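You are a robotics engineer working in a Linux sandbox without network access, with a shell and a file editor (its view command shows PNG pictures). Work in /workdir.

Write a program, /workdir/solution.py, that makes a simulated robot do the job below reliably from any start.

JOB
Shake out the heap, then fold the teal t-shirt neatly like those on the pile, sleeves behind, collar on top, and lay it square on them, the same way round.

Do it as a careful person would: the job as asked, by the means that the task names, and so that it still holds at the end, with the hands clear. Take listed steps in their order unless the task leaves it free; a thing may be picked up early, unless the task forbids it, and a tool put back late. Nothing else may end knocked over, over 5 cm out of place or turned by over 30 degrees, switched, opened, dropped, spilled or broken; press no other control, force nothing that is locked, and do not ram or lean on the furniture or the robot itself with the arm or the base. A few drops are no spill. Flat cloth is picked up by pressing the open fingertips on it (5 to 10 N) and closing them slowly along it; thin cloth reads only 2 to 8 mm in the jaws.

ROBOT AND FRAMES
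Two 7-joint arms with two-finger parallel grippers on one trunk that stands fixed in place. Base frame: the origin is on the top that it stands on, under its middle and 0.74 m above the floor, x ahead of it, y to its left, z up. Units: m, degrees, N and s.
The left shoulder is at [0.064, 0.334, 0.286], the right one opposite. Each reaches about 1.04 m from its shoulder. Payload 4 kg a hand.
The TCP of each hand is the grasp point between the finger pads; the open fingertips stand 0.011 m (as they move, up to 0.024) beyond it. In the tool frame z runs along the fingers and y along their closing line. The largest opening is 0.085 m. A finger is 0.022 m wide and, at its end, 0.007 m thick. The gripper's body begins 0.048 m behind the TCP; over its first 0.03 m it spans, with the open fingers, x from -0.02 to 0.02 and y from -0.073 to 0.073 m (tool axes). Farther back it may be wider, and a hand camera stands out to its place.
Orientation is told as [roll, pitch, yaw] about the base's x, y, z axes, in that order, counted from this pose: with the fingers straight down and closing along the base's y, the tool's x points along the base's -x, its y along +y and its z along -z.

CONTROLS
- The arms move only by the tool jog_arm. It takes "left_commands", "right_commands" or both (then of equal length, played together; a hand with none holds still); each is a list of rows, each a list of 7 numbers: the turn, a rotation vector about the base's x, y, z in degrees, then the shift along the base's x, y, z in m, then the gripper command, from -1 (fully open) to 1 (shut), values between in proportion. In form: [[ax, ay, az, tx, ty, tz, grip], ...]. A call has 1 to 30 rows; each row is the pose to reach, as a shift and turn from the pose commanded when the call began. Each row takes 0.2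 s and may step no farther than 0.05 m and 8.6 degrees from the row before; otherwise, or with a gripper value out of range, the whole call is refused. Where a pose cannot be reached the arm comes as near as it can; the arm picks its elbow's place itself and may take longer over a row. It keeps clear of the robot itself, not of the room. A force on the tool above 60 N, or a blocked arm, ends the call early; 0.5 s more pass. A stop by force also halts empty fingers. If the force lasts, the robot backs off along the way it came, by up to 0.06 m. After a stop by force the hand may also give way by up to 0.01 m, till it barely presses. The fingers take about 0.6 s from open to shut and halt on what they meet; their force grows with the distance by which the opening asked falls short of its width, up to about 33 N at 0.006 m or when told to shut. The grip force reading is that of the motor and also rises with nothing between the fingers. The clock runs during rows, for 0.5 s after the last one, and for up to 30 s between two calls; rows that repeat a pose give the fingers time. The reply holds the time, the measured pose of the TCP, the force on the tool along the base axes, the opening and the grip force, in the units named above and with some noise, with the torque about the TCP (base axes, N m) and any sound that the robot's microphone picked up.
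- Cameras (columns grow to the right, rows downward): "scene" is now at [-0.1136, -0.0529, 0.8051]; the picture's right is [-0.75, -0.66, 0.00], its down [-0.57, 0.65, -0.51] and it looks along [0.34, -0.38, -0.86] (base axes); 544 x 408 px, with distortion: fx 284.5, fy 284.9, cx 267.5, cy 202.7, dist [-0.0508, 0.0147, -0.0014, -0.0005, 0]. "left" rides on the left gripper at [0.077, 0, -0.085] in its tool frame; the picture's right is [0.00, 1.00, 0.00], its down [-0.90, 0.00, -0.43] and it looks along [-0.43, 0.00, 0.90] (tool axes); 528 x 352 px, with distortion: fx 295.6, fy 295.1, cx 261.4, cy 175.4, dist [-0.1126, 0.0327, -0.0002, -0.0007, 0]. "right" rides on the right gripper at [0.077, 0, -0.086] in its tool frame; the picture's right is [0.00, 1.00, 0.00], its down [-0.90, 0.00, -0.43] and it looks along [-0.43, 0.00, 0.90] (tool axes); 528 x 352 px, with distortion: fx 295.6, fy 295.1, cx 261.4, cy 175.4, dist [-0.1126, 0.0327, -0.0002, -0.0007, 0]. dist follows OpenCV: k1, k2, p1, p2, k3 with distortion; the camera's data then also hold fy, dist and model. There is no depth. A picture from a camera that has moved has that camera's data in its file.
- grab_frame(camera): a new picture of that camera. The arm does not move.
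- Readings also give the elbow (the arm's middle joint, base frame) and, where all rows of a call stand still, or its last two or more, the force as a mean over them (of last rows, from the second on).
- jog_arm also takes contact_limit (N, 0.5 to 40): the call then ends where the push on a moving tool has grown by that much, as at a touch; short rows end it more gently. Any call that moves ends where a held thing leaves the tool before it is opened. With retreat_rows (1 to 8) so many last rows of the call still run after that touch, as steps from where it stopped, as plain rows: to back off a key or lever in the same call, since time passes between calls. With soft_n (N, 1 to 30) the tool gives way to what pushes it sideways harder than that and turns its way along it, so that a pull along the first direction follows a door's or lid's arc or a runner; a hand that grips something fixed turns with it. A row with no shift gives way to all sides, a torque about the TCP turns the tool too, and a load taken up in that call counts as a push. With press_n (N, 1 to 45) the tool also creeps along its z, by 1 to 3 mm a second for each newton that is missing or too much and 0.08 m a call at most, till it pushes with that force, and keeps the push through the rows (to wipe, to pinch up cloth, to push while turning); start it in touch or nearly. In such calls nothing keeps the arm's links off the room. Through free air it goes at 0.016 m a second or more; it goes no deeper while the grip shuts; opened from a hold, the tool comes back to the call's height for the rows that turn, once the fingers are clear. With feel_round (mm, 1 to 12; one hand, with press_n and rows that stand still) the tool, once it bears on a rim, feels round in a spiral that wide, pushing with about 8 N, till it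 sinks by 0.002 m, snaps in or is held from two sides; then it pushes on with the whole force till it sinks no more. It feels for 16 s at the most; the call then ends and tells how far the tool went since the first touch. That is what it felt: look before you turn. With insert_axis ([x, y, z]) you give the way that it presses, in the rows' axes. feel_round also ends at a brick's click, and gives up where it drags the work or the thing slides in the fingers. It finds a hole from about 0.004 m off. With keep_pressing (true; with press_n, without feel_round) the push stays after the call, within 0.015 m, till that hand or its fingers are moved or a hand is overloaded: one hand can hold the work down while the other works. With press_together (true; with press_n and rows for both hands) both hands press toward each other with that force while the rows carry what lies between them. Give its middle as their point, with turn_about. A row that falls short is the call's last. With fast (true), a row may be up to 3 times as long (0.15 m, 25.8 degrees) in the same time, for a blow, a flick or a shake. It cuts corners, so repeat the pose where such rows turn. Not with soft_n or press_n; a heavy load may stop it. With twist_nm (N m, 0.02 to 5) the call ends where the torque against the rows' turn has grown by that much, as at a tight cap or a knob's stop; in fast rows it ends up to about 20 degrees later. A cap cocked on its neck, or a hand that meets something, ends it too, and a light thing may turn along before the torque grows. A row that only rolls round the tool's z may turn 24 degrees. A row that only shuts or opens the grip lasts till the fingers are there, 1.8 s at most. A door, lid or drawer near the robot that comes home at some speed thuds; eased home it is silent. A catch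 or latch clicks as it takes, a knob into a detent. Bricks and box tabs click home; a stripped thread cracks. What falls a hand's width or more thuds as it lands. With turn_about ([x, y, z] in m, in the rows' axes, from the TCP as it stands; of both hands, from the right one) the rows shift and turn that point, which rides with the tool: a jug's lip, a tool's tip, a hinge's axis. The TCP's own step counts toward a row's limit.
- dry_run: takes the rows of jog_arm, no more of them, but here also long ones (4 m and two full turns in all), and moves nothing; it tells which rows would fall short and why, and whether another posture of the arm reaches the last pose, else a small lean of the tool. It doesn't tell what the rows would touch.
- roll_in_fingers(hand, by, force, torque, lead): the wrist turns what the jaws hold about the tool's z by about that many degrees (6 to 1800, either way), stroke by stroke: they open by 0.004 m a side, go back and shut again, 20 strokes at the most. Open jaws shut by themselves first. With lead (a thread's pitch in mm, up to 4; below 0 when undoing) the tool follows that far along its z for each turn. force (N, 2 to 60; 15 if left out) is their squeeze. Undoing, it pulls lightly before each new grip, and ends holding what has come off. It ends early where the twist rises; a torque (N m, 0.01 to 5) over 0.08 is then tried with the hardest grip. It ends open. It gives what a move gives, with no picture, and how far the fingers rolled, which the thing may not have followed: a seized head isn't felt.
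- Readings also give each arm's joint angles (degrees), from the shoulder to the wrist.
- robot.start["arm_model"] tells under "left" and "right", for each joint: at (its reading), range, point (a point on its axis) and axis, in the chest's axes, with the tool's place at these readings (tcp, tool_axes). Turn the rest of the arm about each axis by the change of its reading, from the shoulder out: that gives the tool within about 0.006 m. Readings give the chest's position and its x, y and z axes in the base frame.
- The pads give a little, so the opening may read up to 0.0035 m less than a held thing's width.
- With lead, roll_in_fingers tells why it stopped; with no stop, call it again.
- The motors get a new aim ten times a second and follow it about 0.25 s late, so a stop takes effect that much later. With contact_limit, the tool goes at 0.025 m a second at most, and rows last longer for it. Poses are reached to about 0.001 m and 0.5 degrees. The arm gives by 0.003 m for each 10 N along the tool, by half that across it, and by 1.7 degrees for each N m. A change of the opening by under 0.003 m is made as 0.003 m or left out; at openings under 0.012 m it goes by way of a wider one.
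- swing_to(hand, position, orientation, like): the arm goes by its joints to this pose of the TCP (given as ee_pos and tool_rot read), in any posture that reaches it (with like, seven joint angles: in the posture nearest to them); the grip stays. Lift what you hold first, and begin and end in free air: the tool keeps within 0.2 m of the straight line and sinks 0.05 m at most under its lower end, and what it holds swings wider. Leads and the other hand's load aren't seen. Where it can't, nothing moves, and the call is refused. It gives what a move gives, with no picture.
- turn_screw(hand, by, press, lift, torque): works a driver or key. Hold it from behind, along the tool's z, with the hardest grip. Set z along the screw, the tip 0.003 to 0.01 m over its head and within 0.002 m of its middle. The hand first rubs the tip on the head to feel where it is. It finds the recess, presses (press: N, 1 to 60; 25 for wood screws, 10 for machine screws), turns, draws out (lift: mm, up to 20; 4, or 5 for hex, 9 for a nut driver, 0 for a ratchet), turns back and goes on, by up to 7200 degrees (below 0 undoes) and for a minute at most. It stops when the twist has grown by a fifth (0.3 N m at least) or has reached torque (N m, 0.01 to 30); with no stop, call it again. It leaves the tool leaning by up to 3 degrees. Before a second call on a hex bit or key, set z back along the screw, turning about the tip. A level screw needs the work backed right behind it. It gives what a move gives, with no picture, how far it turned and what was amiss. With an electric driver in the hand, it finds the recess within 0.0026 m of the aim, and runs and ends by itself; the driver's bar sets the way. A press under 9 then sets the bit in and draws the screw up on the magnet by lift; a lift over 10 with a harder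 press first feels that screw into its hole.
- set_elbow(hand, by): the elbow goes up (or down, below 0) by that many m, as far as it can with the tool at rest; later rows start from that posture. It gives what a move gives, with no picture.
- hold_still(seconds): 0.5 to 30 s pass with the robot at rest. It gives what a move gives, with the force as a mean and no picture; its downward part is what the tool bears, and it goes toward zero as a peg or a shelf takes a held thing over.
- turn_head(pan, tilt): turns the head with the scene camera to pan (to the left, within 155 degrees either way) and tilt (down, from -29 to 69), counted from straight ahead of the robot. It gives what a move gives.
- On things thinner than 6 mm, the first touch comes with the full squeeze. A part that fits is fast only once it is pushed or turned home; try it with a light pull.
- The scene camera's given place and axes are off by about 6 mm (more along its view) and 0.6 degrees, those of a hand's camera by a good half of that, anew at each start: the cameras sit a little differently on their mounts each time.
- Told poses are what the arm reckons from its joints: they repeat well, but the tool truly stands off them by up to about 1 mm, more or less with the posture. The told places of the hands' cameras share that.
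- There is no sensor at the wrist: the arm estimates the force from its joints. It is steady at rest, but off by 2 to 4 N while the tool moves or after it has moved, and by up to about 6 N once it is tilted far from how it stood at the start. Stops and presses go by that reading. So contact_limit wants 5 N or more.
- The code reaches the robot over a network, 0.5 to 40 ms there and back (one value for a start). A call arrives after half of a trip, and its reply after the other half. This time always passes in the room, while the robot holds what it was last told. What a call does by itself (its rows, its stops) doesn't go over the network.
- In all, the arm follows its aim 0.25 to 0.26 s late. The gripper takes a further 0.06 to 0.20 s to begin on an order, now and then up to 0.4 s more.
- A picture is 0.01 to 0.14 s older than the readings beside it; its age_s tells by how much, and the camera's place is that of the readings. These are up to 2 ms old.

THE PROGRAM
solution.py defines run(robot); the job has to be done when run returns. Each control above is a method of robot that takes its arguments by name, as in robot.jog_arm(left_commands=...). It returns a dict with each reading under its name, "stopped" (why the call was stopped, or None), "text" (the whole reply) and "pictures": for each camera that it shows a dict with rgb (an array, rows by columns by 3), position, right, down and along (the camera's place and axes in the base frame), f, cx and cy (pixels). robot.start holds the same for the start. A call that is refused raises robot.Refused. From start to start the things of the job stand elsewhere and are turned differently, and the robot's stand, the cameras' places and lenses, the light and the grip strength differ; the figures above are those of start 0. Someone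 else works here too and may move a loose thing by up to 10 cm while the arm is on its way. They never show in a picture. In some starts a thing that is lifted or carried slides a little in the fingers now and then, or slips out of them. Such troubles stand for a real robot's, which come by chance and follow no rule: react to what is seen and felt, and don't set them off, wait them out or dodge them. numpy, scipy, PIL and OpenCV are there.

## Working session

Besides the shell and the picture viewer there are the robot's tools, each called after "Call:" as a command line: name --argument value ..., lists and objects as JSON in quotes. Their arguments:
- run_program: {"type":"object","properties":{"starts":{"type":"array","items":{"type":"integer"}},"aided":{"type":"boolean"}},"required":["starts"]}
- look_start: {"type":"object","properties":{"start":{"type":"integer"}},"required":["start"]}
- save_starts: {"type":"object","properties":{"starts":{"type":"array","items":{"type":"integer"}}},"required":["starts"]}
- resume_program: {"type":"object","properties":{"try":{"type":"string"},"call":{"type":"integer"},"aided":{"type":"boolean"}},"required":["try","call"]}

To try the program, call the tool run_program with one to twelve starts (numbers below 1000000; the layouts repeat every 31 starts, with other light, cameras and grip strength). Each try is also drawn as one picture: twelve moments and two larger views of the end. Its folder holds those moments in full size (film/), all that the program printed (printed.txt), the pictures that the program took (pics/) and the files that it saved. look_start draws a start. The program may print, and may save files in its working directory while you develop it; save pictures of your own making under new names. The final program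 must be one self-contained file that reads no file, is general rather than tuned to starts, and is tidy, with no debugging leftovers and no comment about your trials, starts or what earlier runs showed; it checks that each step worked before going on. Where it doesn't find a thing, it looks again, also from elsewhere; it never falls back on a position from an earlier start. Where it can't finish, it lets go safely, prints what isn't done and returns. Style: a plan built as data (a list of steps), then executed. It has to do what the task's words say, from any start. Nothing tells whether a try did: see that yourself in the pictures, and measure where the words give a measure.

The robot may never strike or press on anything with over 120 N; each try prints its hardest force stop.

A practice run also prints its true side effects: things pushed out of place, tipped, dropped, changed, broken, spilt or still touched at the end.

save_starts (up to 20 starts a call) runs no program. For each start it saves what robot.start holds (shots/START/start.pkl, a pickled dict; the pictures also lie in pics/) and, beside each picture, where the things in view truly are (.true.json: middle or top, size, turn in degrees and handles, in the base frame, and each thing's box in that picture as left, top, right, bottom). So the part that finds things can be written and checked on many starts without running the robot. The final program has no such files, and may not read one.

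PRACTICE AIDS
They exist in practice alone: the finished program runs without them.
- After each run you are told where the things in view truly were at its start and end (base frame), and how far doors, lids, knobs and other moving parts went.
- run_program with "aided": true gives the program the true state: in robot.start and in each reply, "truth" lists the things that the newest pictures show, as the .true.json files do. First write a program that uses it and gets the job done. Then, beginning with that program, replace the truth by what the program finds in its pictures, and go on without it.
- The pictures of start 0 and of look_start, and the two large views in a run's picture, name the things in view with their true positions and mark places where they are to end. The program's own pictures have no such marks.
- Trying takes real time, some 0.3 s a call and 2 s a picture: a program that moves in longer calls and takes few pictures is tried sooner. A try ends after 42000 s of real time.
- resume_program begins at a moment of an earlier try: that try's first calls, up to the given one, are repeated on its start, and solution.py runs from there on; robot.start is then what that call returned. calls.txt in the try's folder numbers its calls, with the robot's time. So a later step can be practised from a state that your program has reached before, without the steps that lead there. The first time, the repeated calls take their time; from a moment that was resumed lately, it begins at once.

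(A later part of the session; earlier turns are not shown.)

```bash
cd /workdir/src; cat d_vision.py
```

```text
# ---------------------------------------------------------------- seeing

CLOTH_HEIGHT = 0.008        # of a lying edge, as seen from above
NECKLINE = np.array([(0, 0.009), (0.025, 0.007), (0.047, 0), (0.058, 0.009), (0.085, 0.021)])   # out, down
SHIRT_SHAPE = np.array([(-0.21, 0.055), (-0.19, 0.095), (-0.15, 0.17), (-0.1, 0.215), (-0.04, 0.2),
                        (-0.02, 0.16), (0.22, 0.16)])       # from its middle to the hem, and out


def behind_fingers(x, y):
    """Which rays of a hand camera may end on its open fingers."""
    return ((y > 0.10 + 0.6 * np.maximum(np.abs(x) - 0.49, 0))
            & (np.abs(x) > 0.28 + 0.45 * np.maximum(y - 0.28, 0)))


class Picture:
    """A camera's picture, and which of its pixels aren't covered by the robot."""

    def __init__(self, data, balls, radii, on_hand, error=(0.0, 0.0)):
        self.data, self.axes = data, np.array([data['right'], data['down'], data['along']]).T
        self.position = data['position'] - self.axes[:, :2] @ error
        self.rgb = np.ascontiguousarray(data['rgb']).astype(np.float32)
        height, width = self.rgb.shape[:2]
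        self.clear = np.zeros((height, width), np.float32)
        self.clear[2:-2, 2:-2] = 1
        depths = (balls - self.position) @ self.axes[:, 2]
        for pixel, depth, radius in zip(self.pixels(balls), depths, radii):
            if depth > 0.15 and pixel[0] > -9999:
                size = data['f'] * radius / depth
                cv2.circle(self.clear, (int(pixel[0]), int(pixel[1])), int(1.15 * size), 0, -1)
        if on_hand:
            rows, columns = np.indices((height, width))
            self.clear[behind_fingers((columns - data['cx']) / data['f'],
                                      (rows - data['cy']) / data['f'])] = 0

    def pixels(self, points):
        data, local = self.data, (points - self.position) @ self.axes
        x, y = np.moveaxis(local[..., :2] / np.maximum(local[..., 2:], 1e-3), -1, 0)
        k1, k2, p1, p2, k3 = data.get('dist', np.zeros(5))
        r = x * x + y * y
        grown = 1 + r * (k1 + r * (k2 + r * k3))
        u = data['f'] * (x * grown + 2 * p1 * x * y + p2 * (r + 2 * x * x)) + data['cx']
        v = data.get('fy', data['f']) * (y * grown + p1 * (r + 2 * y * y) + 2 * p2 * x * y) + data['cy']
        return np.where((r < 2.2)[..., None], np.stack([u, v], -1), -9999).astype(np.float32)


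class TopView:
    """A picture redrawn from above on a level plane, in a frame's rows (s) and columns (t)."""

    def __init__(self, picture, frame, height=CLOTH_HEIGHT, half=0.42, cell=0.002):
        self.picture, self.frame, self.height, self.cell = picture, frame, height, cell
        self.ticks = np.arange(-half, half, cell)
        self.xy = frame.at(self.ticks[:, None], self.ticks[None, :])
        pixels = picture.pixels(lifted(self.xy, height))
        self.rgb = cv2.remap(picture.rgb, pixels, None, cv2.INTER_LINEAR)
        self.clear = cv2.remap(picture.clear, pixels, None, cv2.INTER_NEAREST) > 0
        self.inside = cv2.remap(np.ones_like(picture.clear), pixels, None, cv2.INTER_LINEAR) > 0.99
        red, green, blue = np.moveaxis(np.log(cv2.GaussianBlur(self.rgb, (0, 0), 0.8) + 6), -1, 0)
        self.green_over_red, self.green_over_blue = green - red, green - blue

    def morph(self, mask, operation, radius):
        size = 2 * max(1, round(radius / self.cell)) + 1
        disc = cv2.getStructuringElement(cv2.MORPH_ELLIPSE, (size, size))
        return cv2.morphologyEx(mask.astype(np.uint8), operation, disc) > 0

    @cached_property
    def teal(self):
        """Cells of the shirts' colour, cut halfway between that and what lies around it."""
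        cool = (self.green_over_red > 0.3) & (np.abs(self.green_over_blue) < 0.4) & self.inside
        core = self.morph(cool, cv2.MORPH_ERODE, 0.012)
        if not core.any():
            return core
        depth, hue = np.median(self.green_over_red[core]), np.median(self.green_over_blue[core])
        near = np.abs(self.green_over_blue - hue) < 0.3
        teal = (self.green_over_red > max(0.4 * depth, 0.2)) & near & self.inside
        return self.morph(teal, cv2.MORPH_OPEN, 0.004)

    @cached_property
    def cloth(self):
        """Teal cells, the print's blue, purple, red and green ones, and all that they enclose."""
        over_red, over_blue = self.green_over_red, self.green_over_blue
        vivid = ((over_blue < -0.3) | (over_red < -0.45) & (over_blue < 0.2)
                 | (over_red > 0.6) & (over_blue > 0.25))
        vivid = self.morph(vivid & self.clear, cv2.MORPH_OPEN, 0.004)
        vivid &= self.morph(self.teal, cv2.MORPH_DILATE, 0.025)
        return ndimage.binary_fill_holes(self.morph(self.teal | vivid, cv2.MORPH_CLOSE, 0.004))

    @cached_property
    def printed(self):
        return self.morph(self.cloth & ~self.teal & self.clear, cv2.MORPH_OPEN, 0.008)

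    @cached_property
    def lower_print(self):
        """The print's blue, purple and red dots, which nothing on the table looks like."""
        return self.morph(self.printed & (self.green_over_blue < 0.2), cv2.MORPH_OPEN, 0.006)

    def pieces(self, mask, least=0.002):
        """The connected parts of a mask that have some area, largest first."""
        labels, _ = ndimage.label(mask)
        areas = np.bincount(labels.ravel())[1:] * self.cell ** 2
        return [labels == i + 1 for i in np.argsort(-areas) if areas[i] > least]

    def garments(self):
        """The cloth, parted into the things that it makes up even if they touch; largest first."""
        cores, count = ndimage.label(self.morph(self.cloth, cv2.MORPH_ERODE, 0.04))
        joined_up, _ = ndimage.label(self.cloth)
        nearest = cores[tuple(ndimage.distance_transform_edt(
            cores == 0, return_distances=False, return_indices=True))]
        parts = [(nearest == i) & np.isin(joined_up, joined_up[cores == i])
                 for i in range(1, count + 1)]
        return sorted(parts, key=lambda part: -part.sum())

    def area(self, mask):
        return mask.sum() * self.cell ** 2

    def places_at(self, height):
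        """Where the rays through the cells meet another level."""
        eye = self.picture.position
        return eye[:2] + (self.xy - eye[:2]) * (eye[2] - height) / (eye[2] - self.height)

    def covered_by(self, box, margin):
        """The cells that a box stands on or hides."""
        return np.any([box.outside(self.places_at(z)) < margin
                       for z in (self.height, box.top / 2, box.top)], 0)

    def detail(self):
        """The fine changes of brightness and colour."""
        layers = np.dstack([np.log(self.rgb.mean(-1) + 6), self.green_over_red, self.green_over_blue])
        fine, coarse = (cv2.GaussianBlur(layers, (0, 0), blur / self.cell) for blur in (0.003, 0.008))
        return np.clip(fine - coarse, -0.15, 0.15) * self.morph(self.clear, cv2.MORPH_ERODE, 0.015)[..., None]

    def shift_from(self, other, most=0.035):
        """By how much things lie elsewhere than in another view, and how alike the two are then."""
        cells = round(most / self.cell)
        fits = cv2.matchTemplate(self.detail(), other.detail()[cells:-cells, cells:-cells], cv2.TM_CCORR_NORMED)
        shift = self.cell * (np.array(np.unravel_index(fits.argmax(), fits.shape)) - cells)
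        return self.frame.at(*shift) - self.frame.origin, fits.max()

    def locate(self, earlier, about):
        """Where an earlier view's frame would have to lie for its print to fall on this one's."""
        cells = earlier.morph(earlier.printed, cv2.MORPH_DILATE, 0.008)[::2, ::2]
        s, t = earlier.frame.of(earlier.xy[::2, ::2][cells])
        now = np.dstack([self.green_over_red, self.green_over_blue])
        then = np.dstack([earlier.green_over_red, earlier.green_over_blue])[::2, ::2][cells]
        now, then = now - np.median(now[self.teal], 0), then - np.median(
            np.dstack([earlier.green_over_red, earlier.green_over_blue])[earlier.teal], 0)
        best, ticks = about, np.arange(-6, 7)
        for shift, turn in ((0.012, 6.0), (0.002, 1.0)):
            origins = best.at(shift * ticks[:, None], shift * ticks[None, :]).reshape(-1, 1, 2)
            angles = best.angle + turn * ticks
            misfit = np.array([
                np.minimum(norm(self.sample(now, Frame(origins, angle).at(s, t)) - then), 0.8).mean(-1)
                for angle in angles])
            i, j = np.unravel_index(misfit.argmin(), misfit.shape)
            best = Frame(origins[j, 0], angles[i])
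        return best, misfit.min()

    def outline(self, mask):
        """The edge of a mask's largest part, anticlockwise, about a cell from point to point."""
        contours, _ = cv2.findContours(mask.astype(np.uint8), cv2.RETR_EXTERNAL, cv2.CHAIN_APPROX_NONE)
        columns, rows = max(contours, key=cv2.contourArea)[:, 0].T
        points = ndimage.gaussian_filter1d(self.xy[rows, columns], 1.2, axis=0, mode='wrap')
        x, y = points.T
        return points if (x * np.roll(y, -1) - y * np.roll(x, -1)).sum() > 0 else points[::-1]

    def sample(self, mask, xy):
        index = np.round((np.stack(self.frame.of(xy)) - self.ticks[0]) / self.cell).astype(int)
        return mask[tuple(np.clip(index, 0, len(self.ticks) - 1))]


@dataclass
class Corner:
    point: np.ndarray
    inward: np.ndarray


def corners(outline, reach=11):
    """The outward corners of an outline."""
    before, after = (unit(np.roll(outline, shift, 0) - outline) for shift in (reach, -reach))
    angle = (bearing(before) - bearing(after)) % 360
    sharp = (angle == ndimage.minimum_filter1d(angle, 2 * reach, mode='wrap')) & (angle < 150)
    return [Corner(outline[i], unit(before[i] + after[i])) for i in np.flatnonzero(sharp)]


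def fit_box(outline, angle, swing=10):
    """The rectangle round an outline, turned from the given angle till the sides run along it."""
    def crookedness(way):
        s, t = Frame(np.zeros(2), way).of(outline)
        total = 0.0
        for along, across in ((s, t), (t, s)):
            middle = np.abs(across - (across.max() + across.min()) / 2) < 0.38 * np.ptp(across)
            high = along > (along.max() + along.min()) / 2
            total += sum(((side - side.mean()) ** 2).sum()
                         for side in (along[middle & ~high], along[middle & high]) if len(side))
        return total
    frame = Frame(np.zeros(2), min(angle + np.arange(-swing, swing + 0.1, 0.5), key=crookedness))
    low, high = np.percentile(frame.of(outline), (0.5, 99.5), axis=1)
    return Box(frame.at(*(low + high) / 2), frame.angle, *(high - low))


def find_neck(outline, flat):
    """The middle of a flat shirt's collar: where its upper edge best follows a neckline."""
    s, t = flat.of(outline)
    ticks, across, middles = (np.arange(-most, most + 1e-3, 0.002) for most in (0.16, 0.08, 0.07))
    edge = np.where(np.abs(t - ticks[:, None]) < 0.002, s, s.min() + 0.1).min(-1)
    necklines = [np.interp(np.abs(across) / wider, *NECKLINE.T) + slant * across
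                 for wider in (0.85, 1.0, 1.15) for slant in np.linspace(-0.16, 0.16, 17)]
    misfit = np.interp(middles[:, None] + across, ticks, edge) - np.array(necklines)[:, None]
    misfit = np.minimum(np.abs(misfit - np.median(misfit, -1, keepdims=True)), 0.008)
    return flat.at(s.min(), middles[misfit.mean(-1).min(0).argmin()])


def hem_way(points, assumed):
    """The way from collar to hem: as assumed, unless a shirt's shape fits far better otherwise."""
    shifts = np.array(list(itertools.product(np.arange(-3, 4) * 0.015, repeat=2)))

    def covered(turn):
        s, t = Frame(points.mean(0) + shifts[:, None], assumed + turn).of(points)
        return (np.abs(t) < np.interp(s, *SHIRT_SHAPE.T, 0, 0)).mean(-1).max() + 0.04 * (abs(turn) < 20)
    return assumed + max(np.arange(-180, 180, 15), key=covered)


def table_edges(picture, angle):
    """The rectangle at this angle whose edges best part the wooden top from the floor."""
    view = TopView(picture, Frame(np.zeros(2), angle), 0.0, half=1.1, cell=0.005)
    red_less, blue_less = view.green_over_red, view.green_over_blue
    yellow = blue_less + 1.5 * red_less
    teal = view.morph((red_less > 0.45) & view.inside, cv2.MORPH_OPEN, 0.01)
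    ring = (view.morph(teal, cv2.MORPH_DILATE, 0.05) & ~view.morph(teal, cv2.MORPH_DILATE, 0.015)
            & view.inside)
    wood = np.percentile(blue_less[ring], 80)
    wooden = (blue_less > wood - 0.22) & (red_less < 0.12) & view.inside
    beyond = view.inside & (red_less < 0.15)
    steps = {}
    for axis, sign in itertools.product((0, 1), (-1, 1)):
        def moved(image, cells):
            return np.roll(image, sign * cells, axis)
        step = (moved(yellow, 2) + moved(yellow, 3) - moved(yellow, -2) - moved(yellow, -3)) / 2
        step = np.clip(step, -0.12, 0.12) * (
            moved(wooden, 2) & moved(wooden, 3) & moved(beyond, -2) & moved(beyond, -3)
            & (moved(blue_less, -2) > wood / 3))
        steps[axis, sign] = step.T if axis else step
    cells, middle = np.argwhere(teal), len(view.ticks) // 2
    cells = cells[np.abs(cells - np.median(cells, 0)).max(1) < 72]
    inner_low = np.minimum(np.percentile(cells, 3, axis=0), middle - 12).astype(int)
    inner_high = np.maximum(np.percentile(cells, 97, axis=0) - 4, middle + 12).astype(int)
    low, high, support = np.maximum(inner_low - 32, 0), inner_high + 16, np.zeros((2, 2))
    for axis in (0, 1) * 3:
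        down, up = (steps[axis, sign][:, low[1 - axis]:high[1 - axis]].sum(1) for sign in (-1, 1))
        low[axis] = 5 + np.argmax(down[5:inner_low[axis]])
        high[axis] = inner_high[axis] + np.argmax(up[inner_high[axis]:-5])
        support[:, axis] = down[low[axis]], up[high[axis]]
    ends = view.ticks[np.array([low, high])]
    unseen = support.argmin()           # the far end of the table is out of sight
    ends.flat[unseen] = -0.27 if unseen < 2 else 0.27
    return (support.sum() - support.min(),
            Box(view.frame.at(*ends.mean(0)), angle, *(ends[1] - ends[0])))


def find_table(picture):
    def best(angles):
        return max((table_edges(picture, angle) for angle in angles), key=lambda pair: pair[0])[1]
    return best(best(np.arange(-44, 46, 2.0)).angle + np.arange(-1.5, 1.6, 0.5))


def farthest(values, places, place):
    """The most of an outline's positive values at a place across it; NaN where it has a gap."""
    near = (np.abs(places - place) < 0.004) & (values > 0.03)
    return values[near].max() if near.any() else np.nan
```

```bash
cd /workdir/src; cat e_routes.py
```

```text
# ---------------------------------------------------------------- routes
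# A flat shirt's frame has its origin at the neck, with s running to the hem.
# That of a folded one has it in the middle, with s running to the collar.

SHIRT_LENGTH = 0.43
HEM_HOLD, SLEEVE_HOLD, COLLAR_HOLD = 0.305, 0.43, 0.128     # between the hands, with the cloth taut
EASIEST = np.array([0.42, 0.0])             # the middle of what both hands reach
PINCH_GAP = 0.045
TIP_HEIGHT, LAID_HEIGHT = 0.03, 0.037       # of the TCP, as it is about to pinch and to let go
SLEEVE_AT = 0.11                            # s at which a sleeve is taken
SHOULDERS_OUT = 0.057, 0.067                # t at which a shoulder is taken, least and most
LONGER = 0.014                              # the folded shirt, collar and all, than the pile looks
FOLD_TAKES = 0.025                          # of the length of its upper half
CARRY_OUT = 0.06                            # t at which the folded shirt is taken
CARRY_LEAN, CARRY_SPLAY = 15, 20            # the wrists lean back and apart as they lay it down


def ground(pile, xy, margin=0.0):
    return pile.top if np.min(pile.outside(xy)) < margin else 0.0


def fingertips(xy, yaw, gap):
    return Frame(xy, yaw).at(0.0, np.array([-1, 1]) * (gap / 2 + 0.004))


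def beside(pile, xy, inward, gap):
    """A pinch, moved along its closing line till both fingertips come down beside the pile."""
    for shift in sorted(np.arange(-0.021, 0.045, 0.003), key=abs):
        if (pile.outside(fingertips(xy + shift * inward, bearing(inward) + 90, gap)) > 0.015).all():
            return xy + shift * inward
    return xy


def pinch_keys(pile, xy, yaw, gap=PINCH_GAP, slack=0.0, thickness=0.0, slide=(0.0, 0.0)):
    low = ground(pile, fingertips(xy, yaw, gap), 0.012) + thickness + TIP_HEIGHT
    return [Key(point, yaw, gap, freedom='pinch', slack=slack, slide=np.array(slide))
            for point in (lifted(xy + slide, max(HOVER, low + 0.12)), lifted(xy, low))]


def release_keys(last, gap, away=(0.0, 0.0)):
    """Open the fingers, sweep the cloth's edge flat with them and rise."""
    opened = replace(last, gap=gap)
    return [opened] + [replace(opened, point=last.point + lifted(away, z))
                       for z in (0.0, HOVER - TIP_HEIGHT)]


def hold_keys(holds, step=0.045):
    """Keys for both hands from rows of middle x, y, z, the way faced and the hands' distance."""
    keys = {hand: [] for hand in HANDS}
    for *middle, facing, distance in holds:
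        for hand, side in zip(HANDS, (0.5, -0.5)):
            point = middle + lifted(side * distance * heading(facing + 90), 0.0)
            keys[hand].append(Key(point, facing + 90, step=step))
    return keys


def blend(start, goal):
    """Holds that lead from one to another in short strides, turning the short way."""
    change = np.array(goal, float) - start
    change[3] = wrap(change[3])
    count = int(max(norm(change[:3]) / 0.16, abs(change[3]) / 40)) + 1
    return [start + change * (i + 1) / count for i in range(count)]


def clear_of_shoulders(hold, room=0.335):
    """A hold, moved out till neither hand is close to its own shoulder."""
    hold = np.array(hold)
    for hand, (key,) in hold_keys([hold]).items():
        out = key.point[:2] - SHOULDER[hand][:2]
        hold[:2] += max(room - norm(out), 0) * unit(out)
    return hold


def joined(*parts):
    return {hand: [key for part in parts for key in part[hand]] for hand in parts[0]}


def arch_keys(first, goal, rise, lean, sweep=0.03):
    """Carry an edge over in an arch from a key, and let it go with the wrist leaning ahead."""
    start, keys = first.point + lifted(first.slide, 0.0), []
    way = goal + TIP_HEIGHT * UP - start
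    ahead = unit(way[:2])
    for share, up in ((0.08, 0.45), (0.3, 0.88), (0.55, 1.0), (0.82, 0.62), (1, 0)):
        point = start + way * [share, share, np.sqrt(share)] + up * rise * UP
        keys.append(Key(point, first.yaw, lean=share * lean * ahead, step=0.03))
    return keys + release_keys(keys[-1], 0.022, sweep * ahead)


@dataclass
class Lay:
    """Laying a hanging shirt down along a frame, from where its low end first touches."""
    frame: Frame
    forward: bool       # whether the hands move the way that they face
    drop: float         # how far the shirt hangs down
    run: float          # how far the hands travel
    width: float        # between the hands
    narrowed: float     # the most of that at the end
    low: float          # the height at which they let go
    cost: float = 0.0

    def facing(self):
        return self.frame.angle + (0 if self.forward else 180)

    def lift_keys(self, grips, pile, slack):
        """Pinch two points (the left hand's first) and raise the shirt by them till it hangs."""
        line = grips[0] - grips[1]
        raised = np.array([*np.mean(grips, 0), 0.15, bearing(line) - 90, norm(line)])
        hang = [*self.frame.at(0.13), self.drop + 0.045, self.facing(), norm(line)]
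        pinches = {hand: pinch_keys(pile, xy, bearing(line), slack=slack) for hand, xy in zip(HANDS, grips)}
        rising = {hand: [replace(key, slack=0.7 * slack)] for hand, (key,) in hold_keys([raised]).items()}
        return joined(pinches, rising, hold_keys(blend(raised, hang)))

    def lay_keys(self, pile, near=0.0):
        facing = near + wrap(self.facing() - near)
        holds = [[*self.frame.at(0.0), self.drop + 0.04, facing, self.width]]
        for share in (0, 0.25, 0.5, 0.77, 1):
            height = (self.drop + 0.01) * (1 - share) + self.low * share ** 3
            width = self.width - max(self.width - self.narrowed, 0) * share ** 3
            holds.append([*self.frame.at(min(share * max(self.run, self.drop - 0.02), self.run)),
                          height, facing, width])
        keys = hold_keys(holds, 0.04)
        ahead = heading(self.frame.angle)
        for track in keys.values():
            for key in track:
                key.point[2] = max(key.point[2], ground(pile, key.point[:2], 0.025) + LAID_HEIGHT)
            track[-2].lean, track[-1].lean = 15 * ahead, 30 * ahead
            track += release_keys(track[-1], 0.03, 0.025 * ahead)
        return keys

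    def route(self, grips, pile, slack):
        """The whole way from the pinch to letting go, and how many of its keys are the lift."""
        lift = self.lift_keys(grips, pile, slack)
        keys = joined(lift, self.lay_keys(pile, lift['left'][-1].yaw - 90))
        return solve(keys, pile), len(lift['left'])

    def from_collar(self, shift):
        """The lay that puts the shirt so much farther on, held by its collar instead of its hem."""
        frame = Frame(self.frame.at(self.run + shift), self.frame.angle + 180)
        return Lay(frame, not self.forward, self.drop - 0.01, self.run - 0.03, COLLAR_HOLD, np.inf,
                   self.low, self.cost + 150 * shift)


def raised_by(pile, flat):
    """How high the hem half of a flat shirt lies."""
    return ground(pile, flat.at(0.28))


def side_tracks(flat, side, edges, pile):
    """Fold a side onto the back by one or two points of its edge: rows of s, t and the crease's t."""
    tracks, gap, inward = [], 0.042, heading(flat.angle - 90 * side)
    step = raised_by(pile, flat)
    pull = (0.005 + step / 3) * (len(edges) - 1)
    for (s, out, crease), apart in zip(edges, (-pull, pull)):
        start = beside(pile, flat.at(s, side * (out - 0.005)), inward, gap)
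        flap = max(side * flat.of(start)[1] - crease - gap / 2, 0)
        way = max(2 * flap + gap / 2, out - crease)
        goal = start + way * inward + apart * heading(flat.angle)
        level = np.interp(pile.outside(goal), (0.01, 0.08), (step, 0))
        keys = pinch_keys(pile, start, flat.angle, gap, slide=gap / 2 * inward)
        tracks.append(keys + arch_keys(keys[-1], lifted(goal, level + 0.015), min(0.05, 0.7 * way), 35))
    return tracks


def half_tracks(flat, shoulders, pile):
    """Fold the collar half onto the hem half by the shoulders, given as (s, t).

    If the hem half lies on the pile, it is first drawn back till the fold meets the pile's edge.
    """
    tracks, step = [], raised_by(pile, flat)
    for s, t in shoulders:
        grip = s + 0.014
        keys = pinch_keys(pile, flat.at(grip, t), flat.angle + 90)
        goal, rise = flat.at(2 * (pile.length + LONGER + FOLD_TAKES) - grip, t), 0.09
        if step:
            free = pile.length + LONGER - grip - 0.004
            yaw = keys[0].yaw + wrap(pile.angle - flat.angle)
            back, up = (free + 0.042) * heading(55)
            keys += [Key(lifted(flat.at(grip + 0.02, t), step + 0.12), yaw, step=0.03),
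                     Key(lifted(pile.at(-pile.length / 2 - back, t), step + TIP_HEIGHT + up), yaw, step=0.02)]
            goal, rise = pile.at(free + 0.002 - pile.length / 2, t), 0.03
        tracks.append(keys + arch_keys(keys[-1], lifted(goal, step + 0.022), rise, 0, sweep=0.035))
    return tracks


def like(pile, frame):
    """The box of a shirt that is folded like those on the pile."""
    return Box(frame.origin, frame.angle, pile.length + LONGER, pile.width)


def folded_place(pile, flat):
    return like(pile, Frame(flat.at(FOLDED_AT), flat.angle))


def carry_tracks(folded, goal, pile, deeper=0.0):
    """Lift the folded shirt by its fold and draw it over a box, collar end first."""
    out, inset, length = min(CARRY_OUT, folded.width / 2 - 0.018), 0.02 + deeper, folded.length
    grip, top, apart = inset - length / 2, length + pile.top + 0.055, 2 * out + 0.006
    first, last = length / 2 + 0.008, inset + 0.009 - length / 2
    holds = [np.array([*folded.at(grip + share * length), z, folded.angle, apart])
             for share, z in ((0.05, ground(pile, folded.origin) + 0.45 * length), (0.3, top))]
    across = blend(holds[-1], [*goal.at(first), top - 0.012, goal.angle, apart])
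    holds += [clear_of_shoulders(hold) for hold in across[:-1]] + across[-1:]
    for s, z in ((first - 0.018, length - 0.01), (0.002, 0.64 * length), (last + 0.03, 0.08), (last, 0.042)):
        holds.append([*goal.at(s), goal.top + z, holds[-1][3], apart])
    tracks, back = [], -heading(goal.angle)
    for track, side in zip(hold_keys(holds, 0.03).values(), (1, -1)):
        keys = pinch_keys(pile, folded.at(grip, side * out), folded.angle + 90, 0.055, thickness=0.012)
        for key, splay in zip(track[-5:], (1, 1, 1, 0.5, 0)):
            key.lean = CARRY_LEAN * back + splay * CARRY_SPLAY * side * heading(goal.angle + 90)
            key.stiff = 0.022
        tracks.append(keys + track + release_keys(track[-1], 0.03, 0.035 * back))
    return tracks


def push_track(pile, goal):
    """Slide the pile along its length to a goal, with the open fingertips behind its lowest shirt."""
    way = np.sign(pile.of(goal.origin)[0])
    start, end = (box.at(-way * (box.length / 2 + room)) for box, room in ((pile, 0.035), (goal, 0.004)))
    behind = -way * heading(pile.angle)
    points = ([lifted(start + 0.02 * behind, HOVER)] + list(lifted(np.linspace(start, end, 4), 0.021))
              + [lifted(end + 0.02 * behind, 0.021), lifted(end + 0.05 * behind, HOVER)])
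    return [Key(point, pile.angle, FULL_GAP, 25 * behind, 'pinch', step=0.025) for point in points]


# ---------------------------------------------------------------- where to do it

def mirrored(points):
    return np.array([(s, side * t) for s, t in points for side in (1, -1)])


NECK_AT = 0.035                             # from where the hands start to lay the shirt
FLAT_EDGE = np.array([(0, 0.055), (0.04, 0.13), (0.11, 0.215), (0.17, 0.2), (0.22, 0.16),
                      (0.29, 0.16), (0.36, 0.16), (0.42, 0.16)]) + [NECK_AT, 0]
FLAT_GRIPS = mirrored([(0.03, 0.07), (0.11, 0.215), (0.4, 0.15), (0.48, 0.07)]) + [NECK_AT, 0]
FOLDED_AT = 0.38                            # s of the middle of the folded shirt
FOLDED_EDGE = mirrored([(-0.115, 0.095), (0, 0.095), (0.115, 0.095), (0.115, 0)]) + [NECK_AT + FOLDED_AT, 0]
SHAKEN_RUN, SHAKEN_END = 0.29, 0.34         # the hands' way, and their distance at its end
DRAPED_RUN, DRAPED_END = 0.41, 0.28         # the same, laying it flat over the pile
HEM_BEYOND = 0.04, 0.025                    # how far past the pile's end they go then
SHAKEN_EDGE = np.array([(0.0, 0.15), (0.04, 0.16), (0.12, 0.16), (0.2, 0.16), (SHAKEN_RUN, 0.17)])
SHAKEN_HEM = mirrored([(0.042, 0.152)])


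class Places:
    """Frames all over the table, in rows that follow the pile, with what speaks against each."""

    def __init__(self, table, pile, edge, grips, forward, turn):
        ticks = np.arange(-45, 46) * 0.02
        origins = pile.at(ticks[:, None], ticks[None, :]).reshape(-1, 2)
        origins = origins[(table.outside(origins) < 0.02) & (origins[:, 0] > 0) & (norm(origins) < 0.8)]
        angles = wrap(pile.angle + np.arange(0, 360, 10))
        self.origins = np.repeat(origins, len(angles), 0)
        self.angles = np.tile(angles, len(origins))
        middle = Frame(self.origins, self.angles).at(edge[:, 0].mean())
        askew = np.abs(wrap(self.angles + (0 if forward else 180) - 0.5 * bearing(middle)))
        keep = (askew < turn) & (table.outside(middle) < -0.1) & (middle[:, 0] > 0.1)
        self.origins, self.angles = self.origins[keep], self.angles[keep]
        self.cloth, held = self.points(mirrored(np.vstack([edge, edge[1::2] / [1, 3]]))), self.points(grips)
        reach = np.stack([norm(held - SHOULDER[hand][:2]) for hand in HANDS])
        s, t = Frame(self.origins[:, None], self.angles[:, None]).of(POSTS[:, :2])
        beside = np.max([np.abs(t) - np.interp(s, *edge.T), edge[0, 0] - s, s - edge[-1, 0]], 0)
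        self.cost = ((askew[keep] / 70) ** 2 + (norm(middle[keep] - EASIEST) / 0.3) ** 2
                     + ramp(table.outside(self.cloth), -0.04, 0.04).sum(-1)
                     + 2 * ramp(beside - POSTS[:, 2], 0.05, -0.01).sum(-1)
                     + (ramp(reach, 0.3, 0.13) + ramp(reach, 0.55, 0.75)).min(0).sum(-1)
                     + 0.3 * ramp(reach, 0.6, 0.95).max(0).sum(-1)
                     + ramp(norm(held[..., None, :] - POSTS[:, :2]) - POSTS[:, 2], 0.13, 0.05).sum((-1, -2)))

    def points(self, local):
        return Frame(self.origins[:, None], self.angles[:, None]).at(*local.T)

    def best(self, count, apart):
        """Some of the cheapest frames that aren't much alike, with their costs."""
        cost, found = self.cost.copy(), []
        while len(found) < count and np.isfinite(cost).any():
            i = cost.argmin()
            found.append((Frame(self.origins[i], self.angles[i]), cost[i]))
            cost[(norm(self.origins - self.origins[i]) < apart)
                 & (np.abs(wrap(self.angles - self.angles[i])) < 15)] = np.inf
        return found


def cheapest(candidates, cost_of):
    """The candidate with the least sum of its given and its worked out cost."""
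    best, least = None, np.inf
    for candidate, cost in candidates:
        if cost + 2.5 < least:
            cost += cost_of(candidate, least - cost)
            if cost < least:
                best, least = candidate, cost
    return best, least


def plan_pile_place(pile):
    """Where both hands reach the pile: as it stands, or else drawn nearer along its length."""
    def effort(place, _):
        landing = [track[-8:] for track in carry_tracks(like(pile, place), place, place)]
        pushes = [] if place is pile else [push_track(pile, place), push_track(place, pile)]
        return 2 * solve_either(landing, place).cost + sum(solve_either([push]).cost for push in pushes)
    nearer = [(replace(pile, origin=pile.at(-way)), 12 + 25 * way) for way in np.arange(0.1, 0.36, 0.05)]
    return cheapest([(pile, 0.0)] + nearer, effort)[0]


def frames_over_pile(table, pile):
    """Frames that put the hem half square on the pile and its corners just beyond, with their costs."""
    frames = []
    for beyond, aside, turn in itertools.product(HEM_BEYOND, (0.0, 0.008, -0.008), (0, -3, 3, -6, 6)):
        middle = Frame(pile.at(0.0, aside), pile.angle + turn)
        frame = Frame(middle.at(pile.length / 2 + beyond - DRAPED_RUN), middle.angle)
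        tips = frame.at(*mirrored([(NECK_AT + SLEEVE_AT, 0.2), (DRAPED_RUN - 0.01, 0.14)]).T)
        frames.append((frame, 8 + 2 * HEM_BEYOND.index(beyond) + (aside / 0.008) ** 2 + (turn / 4) ** 2
                       + (np.maximum(table.outside(tips) / 0.015 + 0.7, 0) ** 2).sum()))
    return sorted(frames, key=lambda pair: pair[1])[:10]


def plan_flat_lay(table, pile, place, forward):
    """Where to fold: clear of the pile if there is room, else with the hem half square on it."""
    def lay_at(frame):
        if raised_by(pile, frame):
            return Lay(frame, forward, SHIRT_LENGTH, DRAPED_RUN, HEM_HOLD, DRAPED_END, LAID_HEIGHT)
        return Lay(frame, forward, SHIRT_LENGTH, SHIRT_LENGTH, HEM_HOLD, np.inf, LAID_HEIGHT)

    def effort(frame, enough):
        lay, flat = lay_at(frame), Frame(frame.at(NECK_AT), frame.angle)
        cost = solve(lay.lay_keys(pile), pile).cost
        edges = [(SLEEVE_AT, 0.21, 0.08), (lay.run - 0.025, 0.155, 0.09)]
        later = [(half_tracks(flat, mirrored([(0.005, SHOULDERS_OUT[0])]), pile), pile)]
        later += [(side_tracks(flat, side, edges, pile), pile) for side in (1, -1)]
        if not raised_by(pile, flat):
            later.append((carry_tracks(folded_place(pile, flat), place, place), place))
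        for tracks, obstacle in later:
            if cost < enough:
                cost += 0.5 * min(solve_either(tracks, obstacle).cost, 10 * TOO_HARD)
        return cost

    places = Places(table, pile, FLAT_EDGE, FLAT_GRIPS, forward, 85)
    places.cost += (ramp(pile.outside(places.cloth).min(-1), 0.05, 0.02)
                    + ramp(place.outside(places.points(FOLDED_EDGE)).min(-1), 0.07, 0.04)
                    + ramp(table.outside(places.points(FOLDED_EDGE)).max(-1), -0.03, 0.01))
    frame, cost = cheapest(places.best(8, 0.03), effort)
    if forward and cost > 2 * TOO_HARD:
        frame, cost = min((frame, cost), cheapest(frames_over_pile(table, pile), effort), key=lambda pair: pair[1])
    return frame and replace(lay_at(frame), cost=cost)


def plan_flat_lays(table, pile, place):
    """The best flat lay going forward and going back, unless one is far worse than the other."""
    lays = [lay for forward in (True, False) if (lay := plan_flat_lay(table, pile, place, forward))]
    return {lay.forward: lay for lay in lays if all(lay.cost < other.cost + 4 * TOO_HARD for other in lays)}


def spreads(hem, face_up, flat_lays, pile, deeper=0.0):
    """The best way to take a hem by its corners and lay the shirt face down: cost, lay, route, count.

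    The corners are the left and the right one as seen from outside the shirt.
    """
    across = unit(hem[0] - hem[1])
    options, homes = [], np.array([SHOULDER[hand][:2] for hand in HANDS])
    for order in sorted(([0, 1], [1, 0]), key=lambda order: (norm(hem[order] - homes) ** 2).sum()):
        lay = flat_lays.get(face_up == (order[0] == 0))
        if lay and all(lay.cost < option[0] for option in options):
            grips = hem + (0.005 + deeper) * heading(bearing(across) - 90) + np.outer([-0.022, 0.022], across)
            route, count = lay.route(grips[order], pile, 20)
            options.append((route.cost + lay.cost, lay, route, count))
    return min(options, key=lambda option: option[0], default=(np.inf, None, None, 0))


def plan_shaken_lay(table, pile, flat_lays, front_near=True):
    """Where to lay the shaken shirt so that its hem can be taken, whichever side is up.

    If room is short, it only has to do for the given way round that the shirt hangs.
    """
    candidates = []
    for forward in (True, False):
        places = Places(table, pile, SHAKEN_EDGE, SHAKEN_HEM, forward, 110)
        hem = places.points(mirrored([(0.04, 0.16), (0.04, 0.08), (0.04, 0.0)])[:-1])
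        ends = places.points(mirrored([(SHAKEN_RUN, SHAKEN_END / 2)])[::1 if forward else -1])
        reach = norm(ends - np.array([SHOULDER[hand][:2] for hand in HANDS]))
        places.cost += (ramp(pile.outside(hem), 0.09, 0.045).sum(-1)
                        + ramp(table.outside(hem), -0.06, 0.0).sum(-1)
                        + 0.4 * (pile.outside(places.cloth) < 0.04).sum(-1)
                        + 2 * (ramp(reach, 0.3, 0.13) + ramp(reach, 0.6, 0.8)).sum(-1))
        candidates += [(Lay(frame, forward, 0.31, SHAKEN_RUN, SLEEVE_HOLD, SHAKEN_END, 0.06), cost)
                       for frame, cost in places.best(14, 0.1)]
    best = min(flat_lays.values(), key=lambda lay: lay.cost)
    least, cramped = best.cost, raised_by(pile, best.frame)

    def effort(lay, enough):
        cost = solve(lay.lay_keys(pile), pile).cost
        faces = [lay.forward == front_near] if cramped else [False, True]
        for face_up in faces:
            if cost < enough:
                cost += (spreads(lay.frame.at(*SHAKEN_HEM.T), face_up, flat_lays, pile)[0] - least) / len(faces)
        return cost

    lay, cost = cheapest(sorted(candidates, key=lambda pair: pair[1]), effort)
    return lay and replace(lay, cost=cost)
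```

```bash
cd /workdir/src; sed -n 1,260p f_steps.py
```

```text
# ---------------------------------------------------------------- the steps

STRETCH_FORCE = 5.0
SHAKE = [(0.1, -0.03), (-0.01, 0.005)] * 2 + [(0.0, 0.0)] * 3       # out and up, row by row
MOVED = 0.03
PRINT_AREA = 0.002          # of the print on a folded shirt, at the least
DOT_AREA = 0.0003           # this much of its lower dots shows that the front is up
PRINT_REACH = 0.24          # from the hem to just beyond the lowest dot
BODY = np.arange(0.23, 0.39, 0.02)          # s between the sleeves and the hem
CREASES = 0.02, 0.005       # inside the pile's edge at sleeve and hem: the carry opens them again


def bounds(points, margin):
    """Points round a cloud of points, a margin out from it."""
    ways = heading(np.arange(0, 360, 15))
    return points[(points @ ways.T).argmax(0)] + margin * ways


def collar_points(frame, s):
    """Where to take a shirt by its collar, which lies at s and points along the frame."""
    return [Corner(frame.at(s, side * COLLAR_HOLD / 2), -heading(frame.angle)) for side in (1, -1)]


def towards_print(box, print_frame):
    """A folded shirt's box, moved and turned partway to where its print shows its middle to be."""
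    aside = np.clip(0.7 * box.of(print_frame.at(-box.length / 4))[1], -0.02, 0.02)
    turn = np.clip(wrap(print_frame.angle - box.angle) / 2, -6, 6)
    return replace(box, origin=box.at(0.0, aside), angle=box.angle + turn)


class Job:
    """What is known of the scene, and the steps that the plan is made of."""

    def __init__(self, robot):
        self.rig = Rig(robot)
        self.table = self.pile = self.pile_view = None
        self.home = None            # where the pile stood before it was drawn nearer
        self.place = None           # where it has to stand for both hands to reach it
        self.around = None          # points round the shirt, as last seen or laid
        self.shaken_lay = None      # where to lay it once it is shaken out
        self.flat_lays = {}         # where to lay it for folding, going forward or not
        self.view = None            # the newest view from above
        self.laid = None            # the frame along which it was last laid, from the hem
        self.flat = None            # the shirt's own frame, once it lies flat
        self.outline = None         # its edge, but for what the pile confuses
        self.folded = None          # its box, once it is folded
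        self.taut = None            # how much of a hem's width it was last held by
        self.collar = None          # two points to take it by, should it have to be unfolded
        self.stackings = 0          # how often it was laid on the pile since it was folded
        self.refolds = 0
        self.on_pile = False        # whether its hem half lies on the pile
        self.deeper = 0.0           # how much farther in to pinch, after a miss

    # ---- looking

    def look(self, points, angle=0.0, height=CLOTH_HEIGHT, shun=None):
        hand = self.rig.stand_over(points, shun)
        middle = (points.min(0) + points.max(0)) / 2
        self.view = TopView(self.rig.picture(hand), Frame(middle, angle), height)
        return self.view, hand

    def survey(self):
        """Find the table and all teal cloth with the head's camera; gives points round the cloth."""
        rig = self.rig
        pan, tilt = rig.state['head pan, tilt']
        for turn in (None, 0, 50, -50, 100, -100):
            if turn is not None:
                rig.travel({hand: rig.rests(hand)[-1] for hand in HANDS})
                rig.call('turn_head', pan=float(np.clip(pan + turn, -150, 150)), tilt=tilt)
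            picture = rig.picture('scene')
            view = TopView(picture, Frame(np.zeros(2), 0.0), 0.02, half=1.0, cell=0.005)
            cloth = np.any([np.zeros_like(view.clear)] + view.pieces(view.teal), 0)
            if view.area(cloth) > 0.025 and norm(np.ptp(view.xy[cloth], axis=0)) > 0.3:
                self.table = self.table or find_table(picture)
                return bounds(view.xy[cloth], 0.04)
        raise Trouble("I can't see the heap and the pile")

    def folded_in(self, view, near, least_print=DOT_AREA):
        """The cells of the folded, printed shirt that lies nearest to a place."""
        found = [whole for whole in view.garments()
                 if view.area(whole & view.printed) > least_print and view.area(whole) < 0.075]
        if not found:
            raise Trouble("I can't make out a folded shirt")
        return min(found, key=lambda whole: norm(view.xy[whole].mean(0) - near))

    def look_for_folded(self, points, near, angle=0.0, height=0.03, least_print=DOT_AREA):
        """A view of a folded shirt and its cells; if one hand doesn't make it out, the other looks."""
        view, hand = self.look(points, angle, height)
        with suppress(Trouble):
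            return view, self.folded_in(view, near, least_print)
        view, _ = self.look(bounds(points, 0.06), angle, height, shun=hand)
        return view, self.folded_in(view, near, least_print)

    def pile_stands(self, view):
        """Whether there is still cloth all over the pile's place."""
        return view.area(view.covered_by(self.pile, -0.02) & view.clear & ~view.cloth) < 0.0045

    def measure_pile(self, near):
        """Find the pile's edges from above and, the first time, its height by touch."""
        view, whole = self.look_for_folded(ring(near, 0.19), near, least_print=PRINT_AREA)
        near = view.xy[whole].mean(0)
        top = self.pile.top if self.pile else self.rig.feel_height(near)
        if top < 0.01:
            raise Trouble("the pile isn't where I saw it", 'find')
        view = TopView(view.picture, view.frame, 0.7 * top)
        whole = self.folded_in(view, near)
        to_collar = view.xy[whole].mean(0) - view.xy[whole & view.printed].mean(0)
        self.pile = replace(fit_box(view.outline(whole), bearing(to_collar), 20), top=top)
        self.pile_view = TopView(view.picture, self.pile, top, half=0.13)

    def shirt_in(self, view):
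        """The loose shirt's cells, with those of the pile if it touches that."""
        pile = view.covered_by(self.pile, 0.012)
        parts = [part for part in view.pieces(view.cloth) if view.area(part & ~pile) > 0.004]
        if not parts:
            raise Trouble("I can't see the shirt", 'find')
        return parts[0]

    def look_at_shirt(self, angle=0.0, height=CLOTH_HEIGHT):
        """A view of the whole shirt, taken anew from elsewhere if some of its edge is hidden."""
        shun, looks = None, []
        for allowed in (0.04, 0.08, 1):
            view, hand = self.look(self.around, angle, height, shun)
            shirt = self.shirt_in(view)
            loose = shirt & ~view.covered_by(self.pile, 0.012)
            self.around = bounds(view.xy[shirt if self.on_pile else loose], 0.03)
            rim = view.morph(loose, cv2.MORPH_DILATE, 0.006) & ~view.morph(shirt, cv2.MORPH_DILATE, 0.002)
            looks.append(((~view.clear[rim]).mean(), view, shirt))
            if looks[-1][0] < allowed:
                break
            shun = hand if shun is None else None
        _, view, shirt = min(looks, key=lambda look: look[0])
        outline = view.outline(shirt)
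        self.view, self.outline = view, outline[~view.sample(view.covered_by(self.pile, 0.01), outline)]
        return view, shirt

    def front_is_up(self, view, shirt, hem):
        """Whether the print's lower dots show where they can't be the pile's; s runs from the hem."""
        (s, t), known = hem.of(view.xy), self.pile_view
        piles = known.sample(known.morph(known.lower_print, cv2.MORPH_DILATE, 0.014), view.places_at(known.height))
        own = ~view.covered_by(self.pile, 0.03) | (s < PRINT_REACH) & (np.abs(t) < 0.1) & ~piles
        return view.area(view.lower_print & shirt & own) > DOT_AREA

    def out(self, side, station):
        """How far the flat shirt's edge lies from its axis."""
        s, t = self.flat.of(self.outline)
        return farthest(side * t, s, station)

    def middles(self, stations):
        """Points midway between the shirt's sides."""
        t = np.array([(self.out(1, s) - self.out(-1, s)) / 2 for s in stations])
        if np.isfinite(t).sum() < 2:
            raise Trouble("I can't make out the shirt's sides", 'unfold')
        return self.flat.at(stations, t)[np.isfinite(t)]

    def align(self, points):
        """Run the shirt's axis through some points, and start it at the collar."""
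        s, t = self.flat.of(points)
        slope = np.mean((s - s.mean()) * t) / (s.var() + 0.0005)
        axis = Frame(self.flat.at(s.mean(), t.mean()), self.flat.angle + np.degrees(np.arctan(slope)))
        self.flat = Frame(axis.at(axis.of(self.outline)[0].min()), axis.angle)

    def align_strip(self):
        if self.on_pile:
            self.align(np.vstack([self.middles(np.arange(0.04, 0.11, 0.015))] + [self.laid.origin] * 2))
        else:
            self.align(self.middles(np.arange(0.05, 0.39, 0.02)))

    def sleeve_tips(self):
        """The outermost points near the collar of the shirt as it was laid."""
        s, t = self.laid.of(self.outline)
        return [Corner(self.outline[np.argmax(side * t + 0.5 * s - (s < s.max() - 0.2))],
                       heading(self.laid.angle - 110 * side)) for side in (1, -1)]

    def hem_corners(self):
        """The left and the right corner of the hem, as seen from outside the shirt."""
        s, t = self.laid.of(self.outline)
        for weight in (1.3, 0.6, 0.2):      # of being low against being far out
            hem = np.array([self.outline[np.argmax(side * t - weight * s - (s > s.min() + 0.12))]
                            for side in (1, -1)])
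            if 0.17 < norm(hem[0] - hem[1]) < 0.5:
                return hem
        raise Trouble("the hem doesn't lie out straight", 'shake')

    def hem_at(self, side, least):
        """How far along the shirt one of its hem's corners lies."""
        s, t = self.flat.of(self.outline)
        return s[np.argmax(np.where(side * t > least, s + side * t, -1))]

    def shift_under(self, hand, xy):
        """By about how much the cloth round a point lies otherwise than in the last view."""
        then = self.view
        now = TopView(self.rig.picture(hand), Frame(xy, 0.0), then.height, half=0.1)
        seen = now.clear & then.sample(then.clear & ~then.covered_by(self.pile, 0.02), now.xy)
        differ = (now.teal != then.sample(then.teal, now.xy)) & seen & ~now.covered_by(self.pile, 0.02)
        return 2 * now.cell * ndimage.distance_transform_edt(differ)[norm(now.xy - xy) < 0.04].max()

    def farthest_corners(self, view, shirt):
        """The two corners of a heap that lie farthest apart."""
        off_pile = ~view.covered_by(self.pile, 0.02)
        free = [corner for corner in corners(view.outline(shirt)) if view.sample(off_pile, corner.point)]
        if len(free) < 2:
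            raise Trouble("I can't see two corners to take the shirt by", 'find')
        return max(itertools.combinations(free, 2), key=lambda pair: norm(pair[0].point - pair[1].point))

    # ---- handling

    def hold(self):
        """The middle between the hands, the way that they face and their distance."""
        left, right = (self.rig.pose(hand)[:3] for hand in HANDS)
        return np.array([*(left + right) / 2, bearing(left - right) - 90, norm(left - right)])

    def route_on(self, keys):
        """A route that goes on from where the hands are, with the cameras on the same sides."""
        for hand, track in keys.items():
            pose = self.rig.pose(hand)
            turn = 180 * round((pose[3] - track[0].yaw) / 180)
            here = Key(pose[:3], pose[3], lean=pose[4:], freedom='fixed')
            keys[hand] = [here] + [replace(key, yaw=key.yaw + turn) for key in track]
        return solve(keys, self.pile, turns=(0,))

    def stretch(self, lay):
        """Draw the hands apart till the cloth is taut; gives the hold."""
        for attempt in range(4):
            hold = self.hold()
            wider = hold_keys([[*hold[:4], lay.width + 0.1]])
            self.rig.play(self.rig.rows(self.route_on(wider), 1), contact_limit=STRETCH_FORCE)
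            self.check_hold(HANDS, 'drawn taut')
            if self.hold()[4] > 0.93 * lay.width or attempt and self.hold()[4] < hold[4] + 0.012:
                break
        return self.hold()

    def check_hold(self, hands, when):
        if not all(self.rig.holds(hand) for hand in hands):
            raise Trouble(f'the shirt slipped out as it was {when}', 'shake')

    def shake(self, hold, slack):
        rows, frame = {}, Frame(np.zeros(2), hold[3])
        way = np.sign(frame.of(EASIEST - hold[:2])[0]) or 1.0
        for hand, inward in zip(HANDS, (-slack / 2, slack / 2)):
            moves = [lifted(frame.at(way * out, inward), up) for out, up in SHAKE]
            rows[hand] = np.r_[self.rig.pose(hand), 0] + np.pad(moves, ((0, 0), (0, 4)))
        self.rig.arrive(rows, fast=True)
        self.check_hold(HANDS, 'shaken')

    def grasp(self, route, firm=True):
        """Go over a route's pinches, see that the cloth is still there and take it."""
        self.rig.approach(route)
        for hand, keys in route.keys.items():
            if self.shift_under(hand, keys[1].point[:2]) > MOVED:
                raise Trouble('the shirt has been moved', 'find')
        self.rig.pinch(route, firm)

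    def shake_and_lay(self, lay, route, lift_count):
        """Pick the shirt up by two points, draw it taut, shake it and lay it down."""
        rig = self.rig
        self.grasp(route)
        self.laid, self.collar, self.on_pile = None, None, False
        self.around = bounds(lay.frame.at(*mirrored(FLAT_EDGE * [lay.run / SHIRT_LENGTH, 1]).T), 0.04)
```

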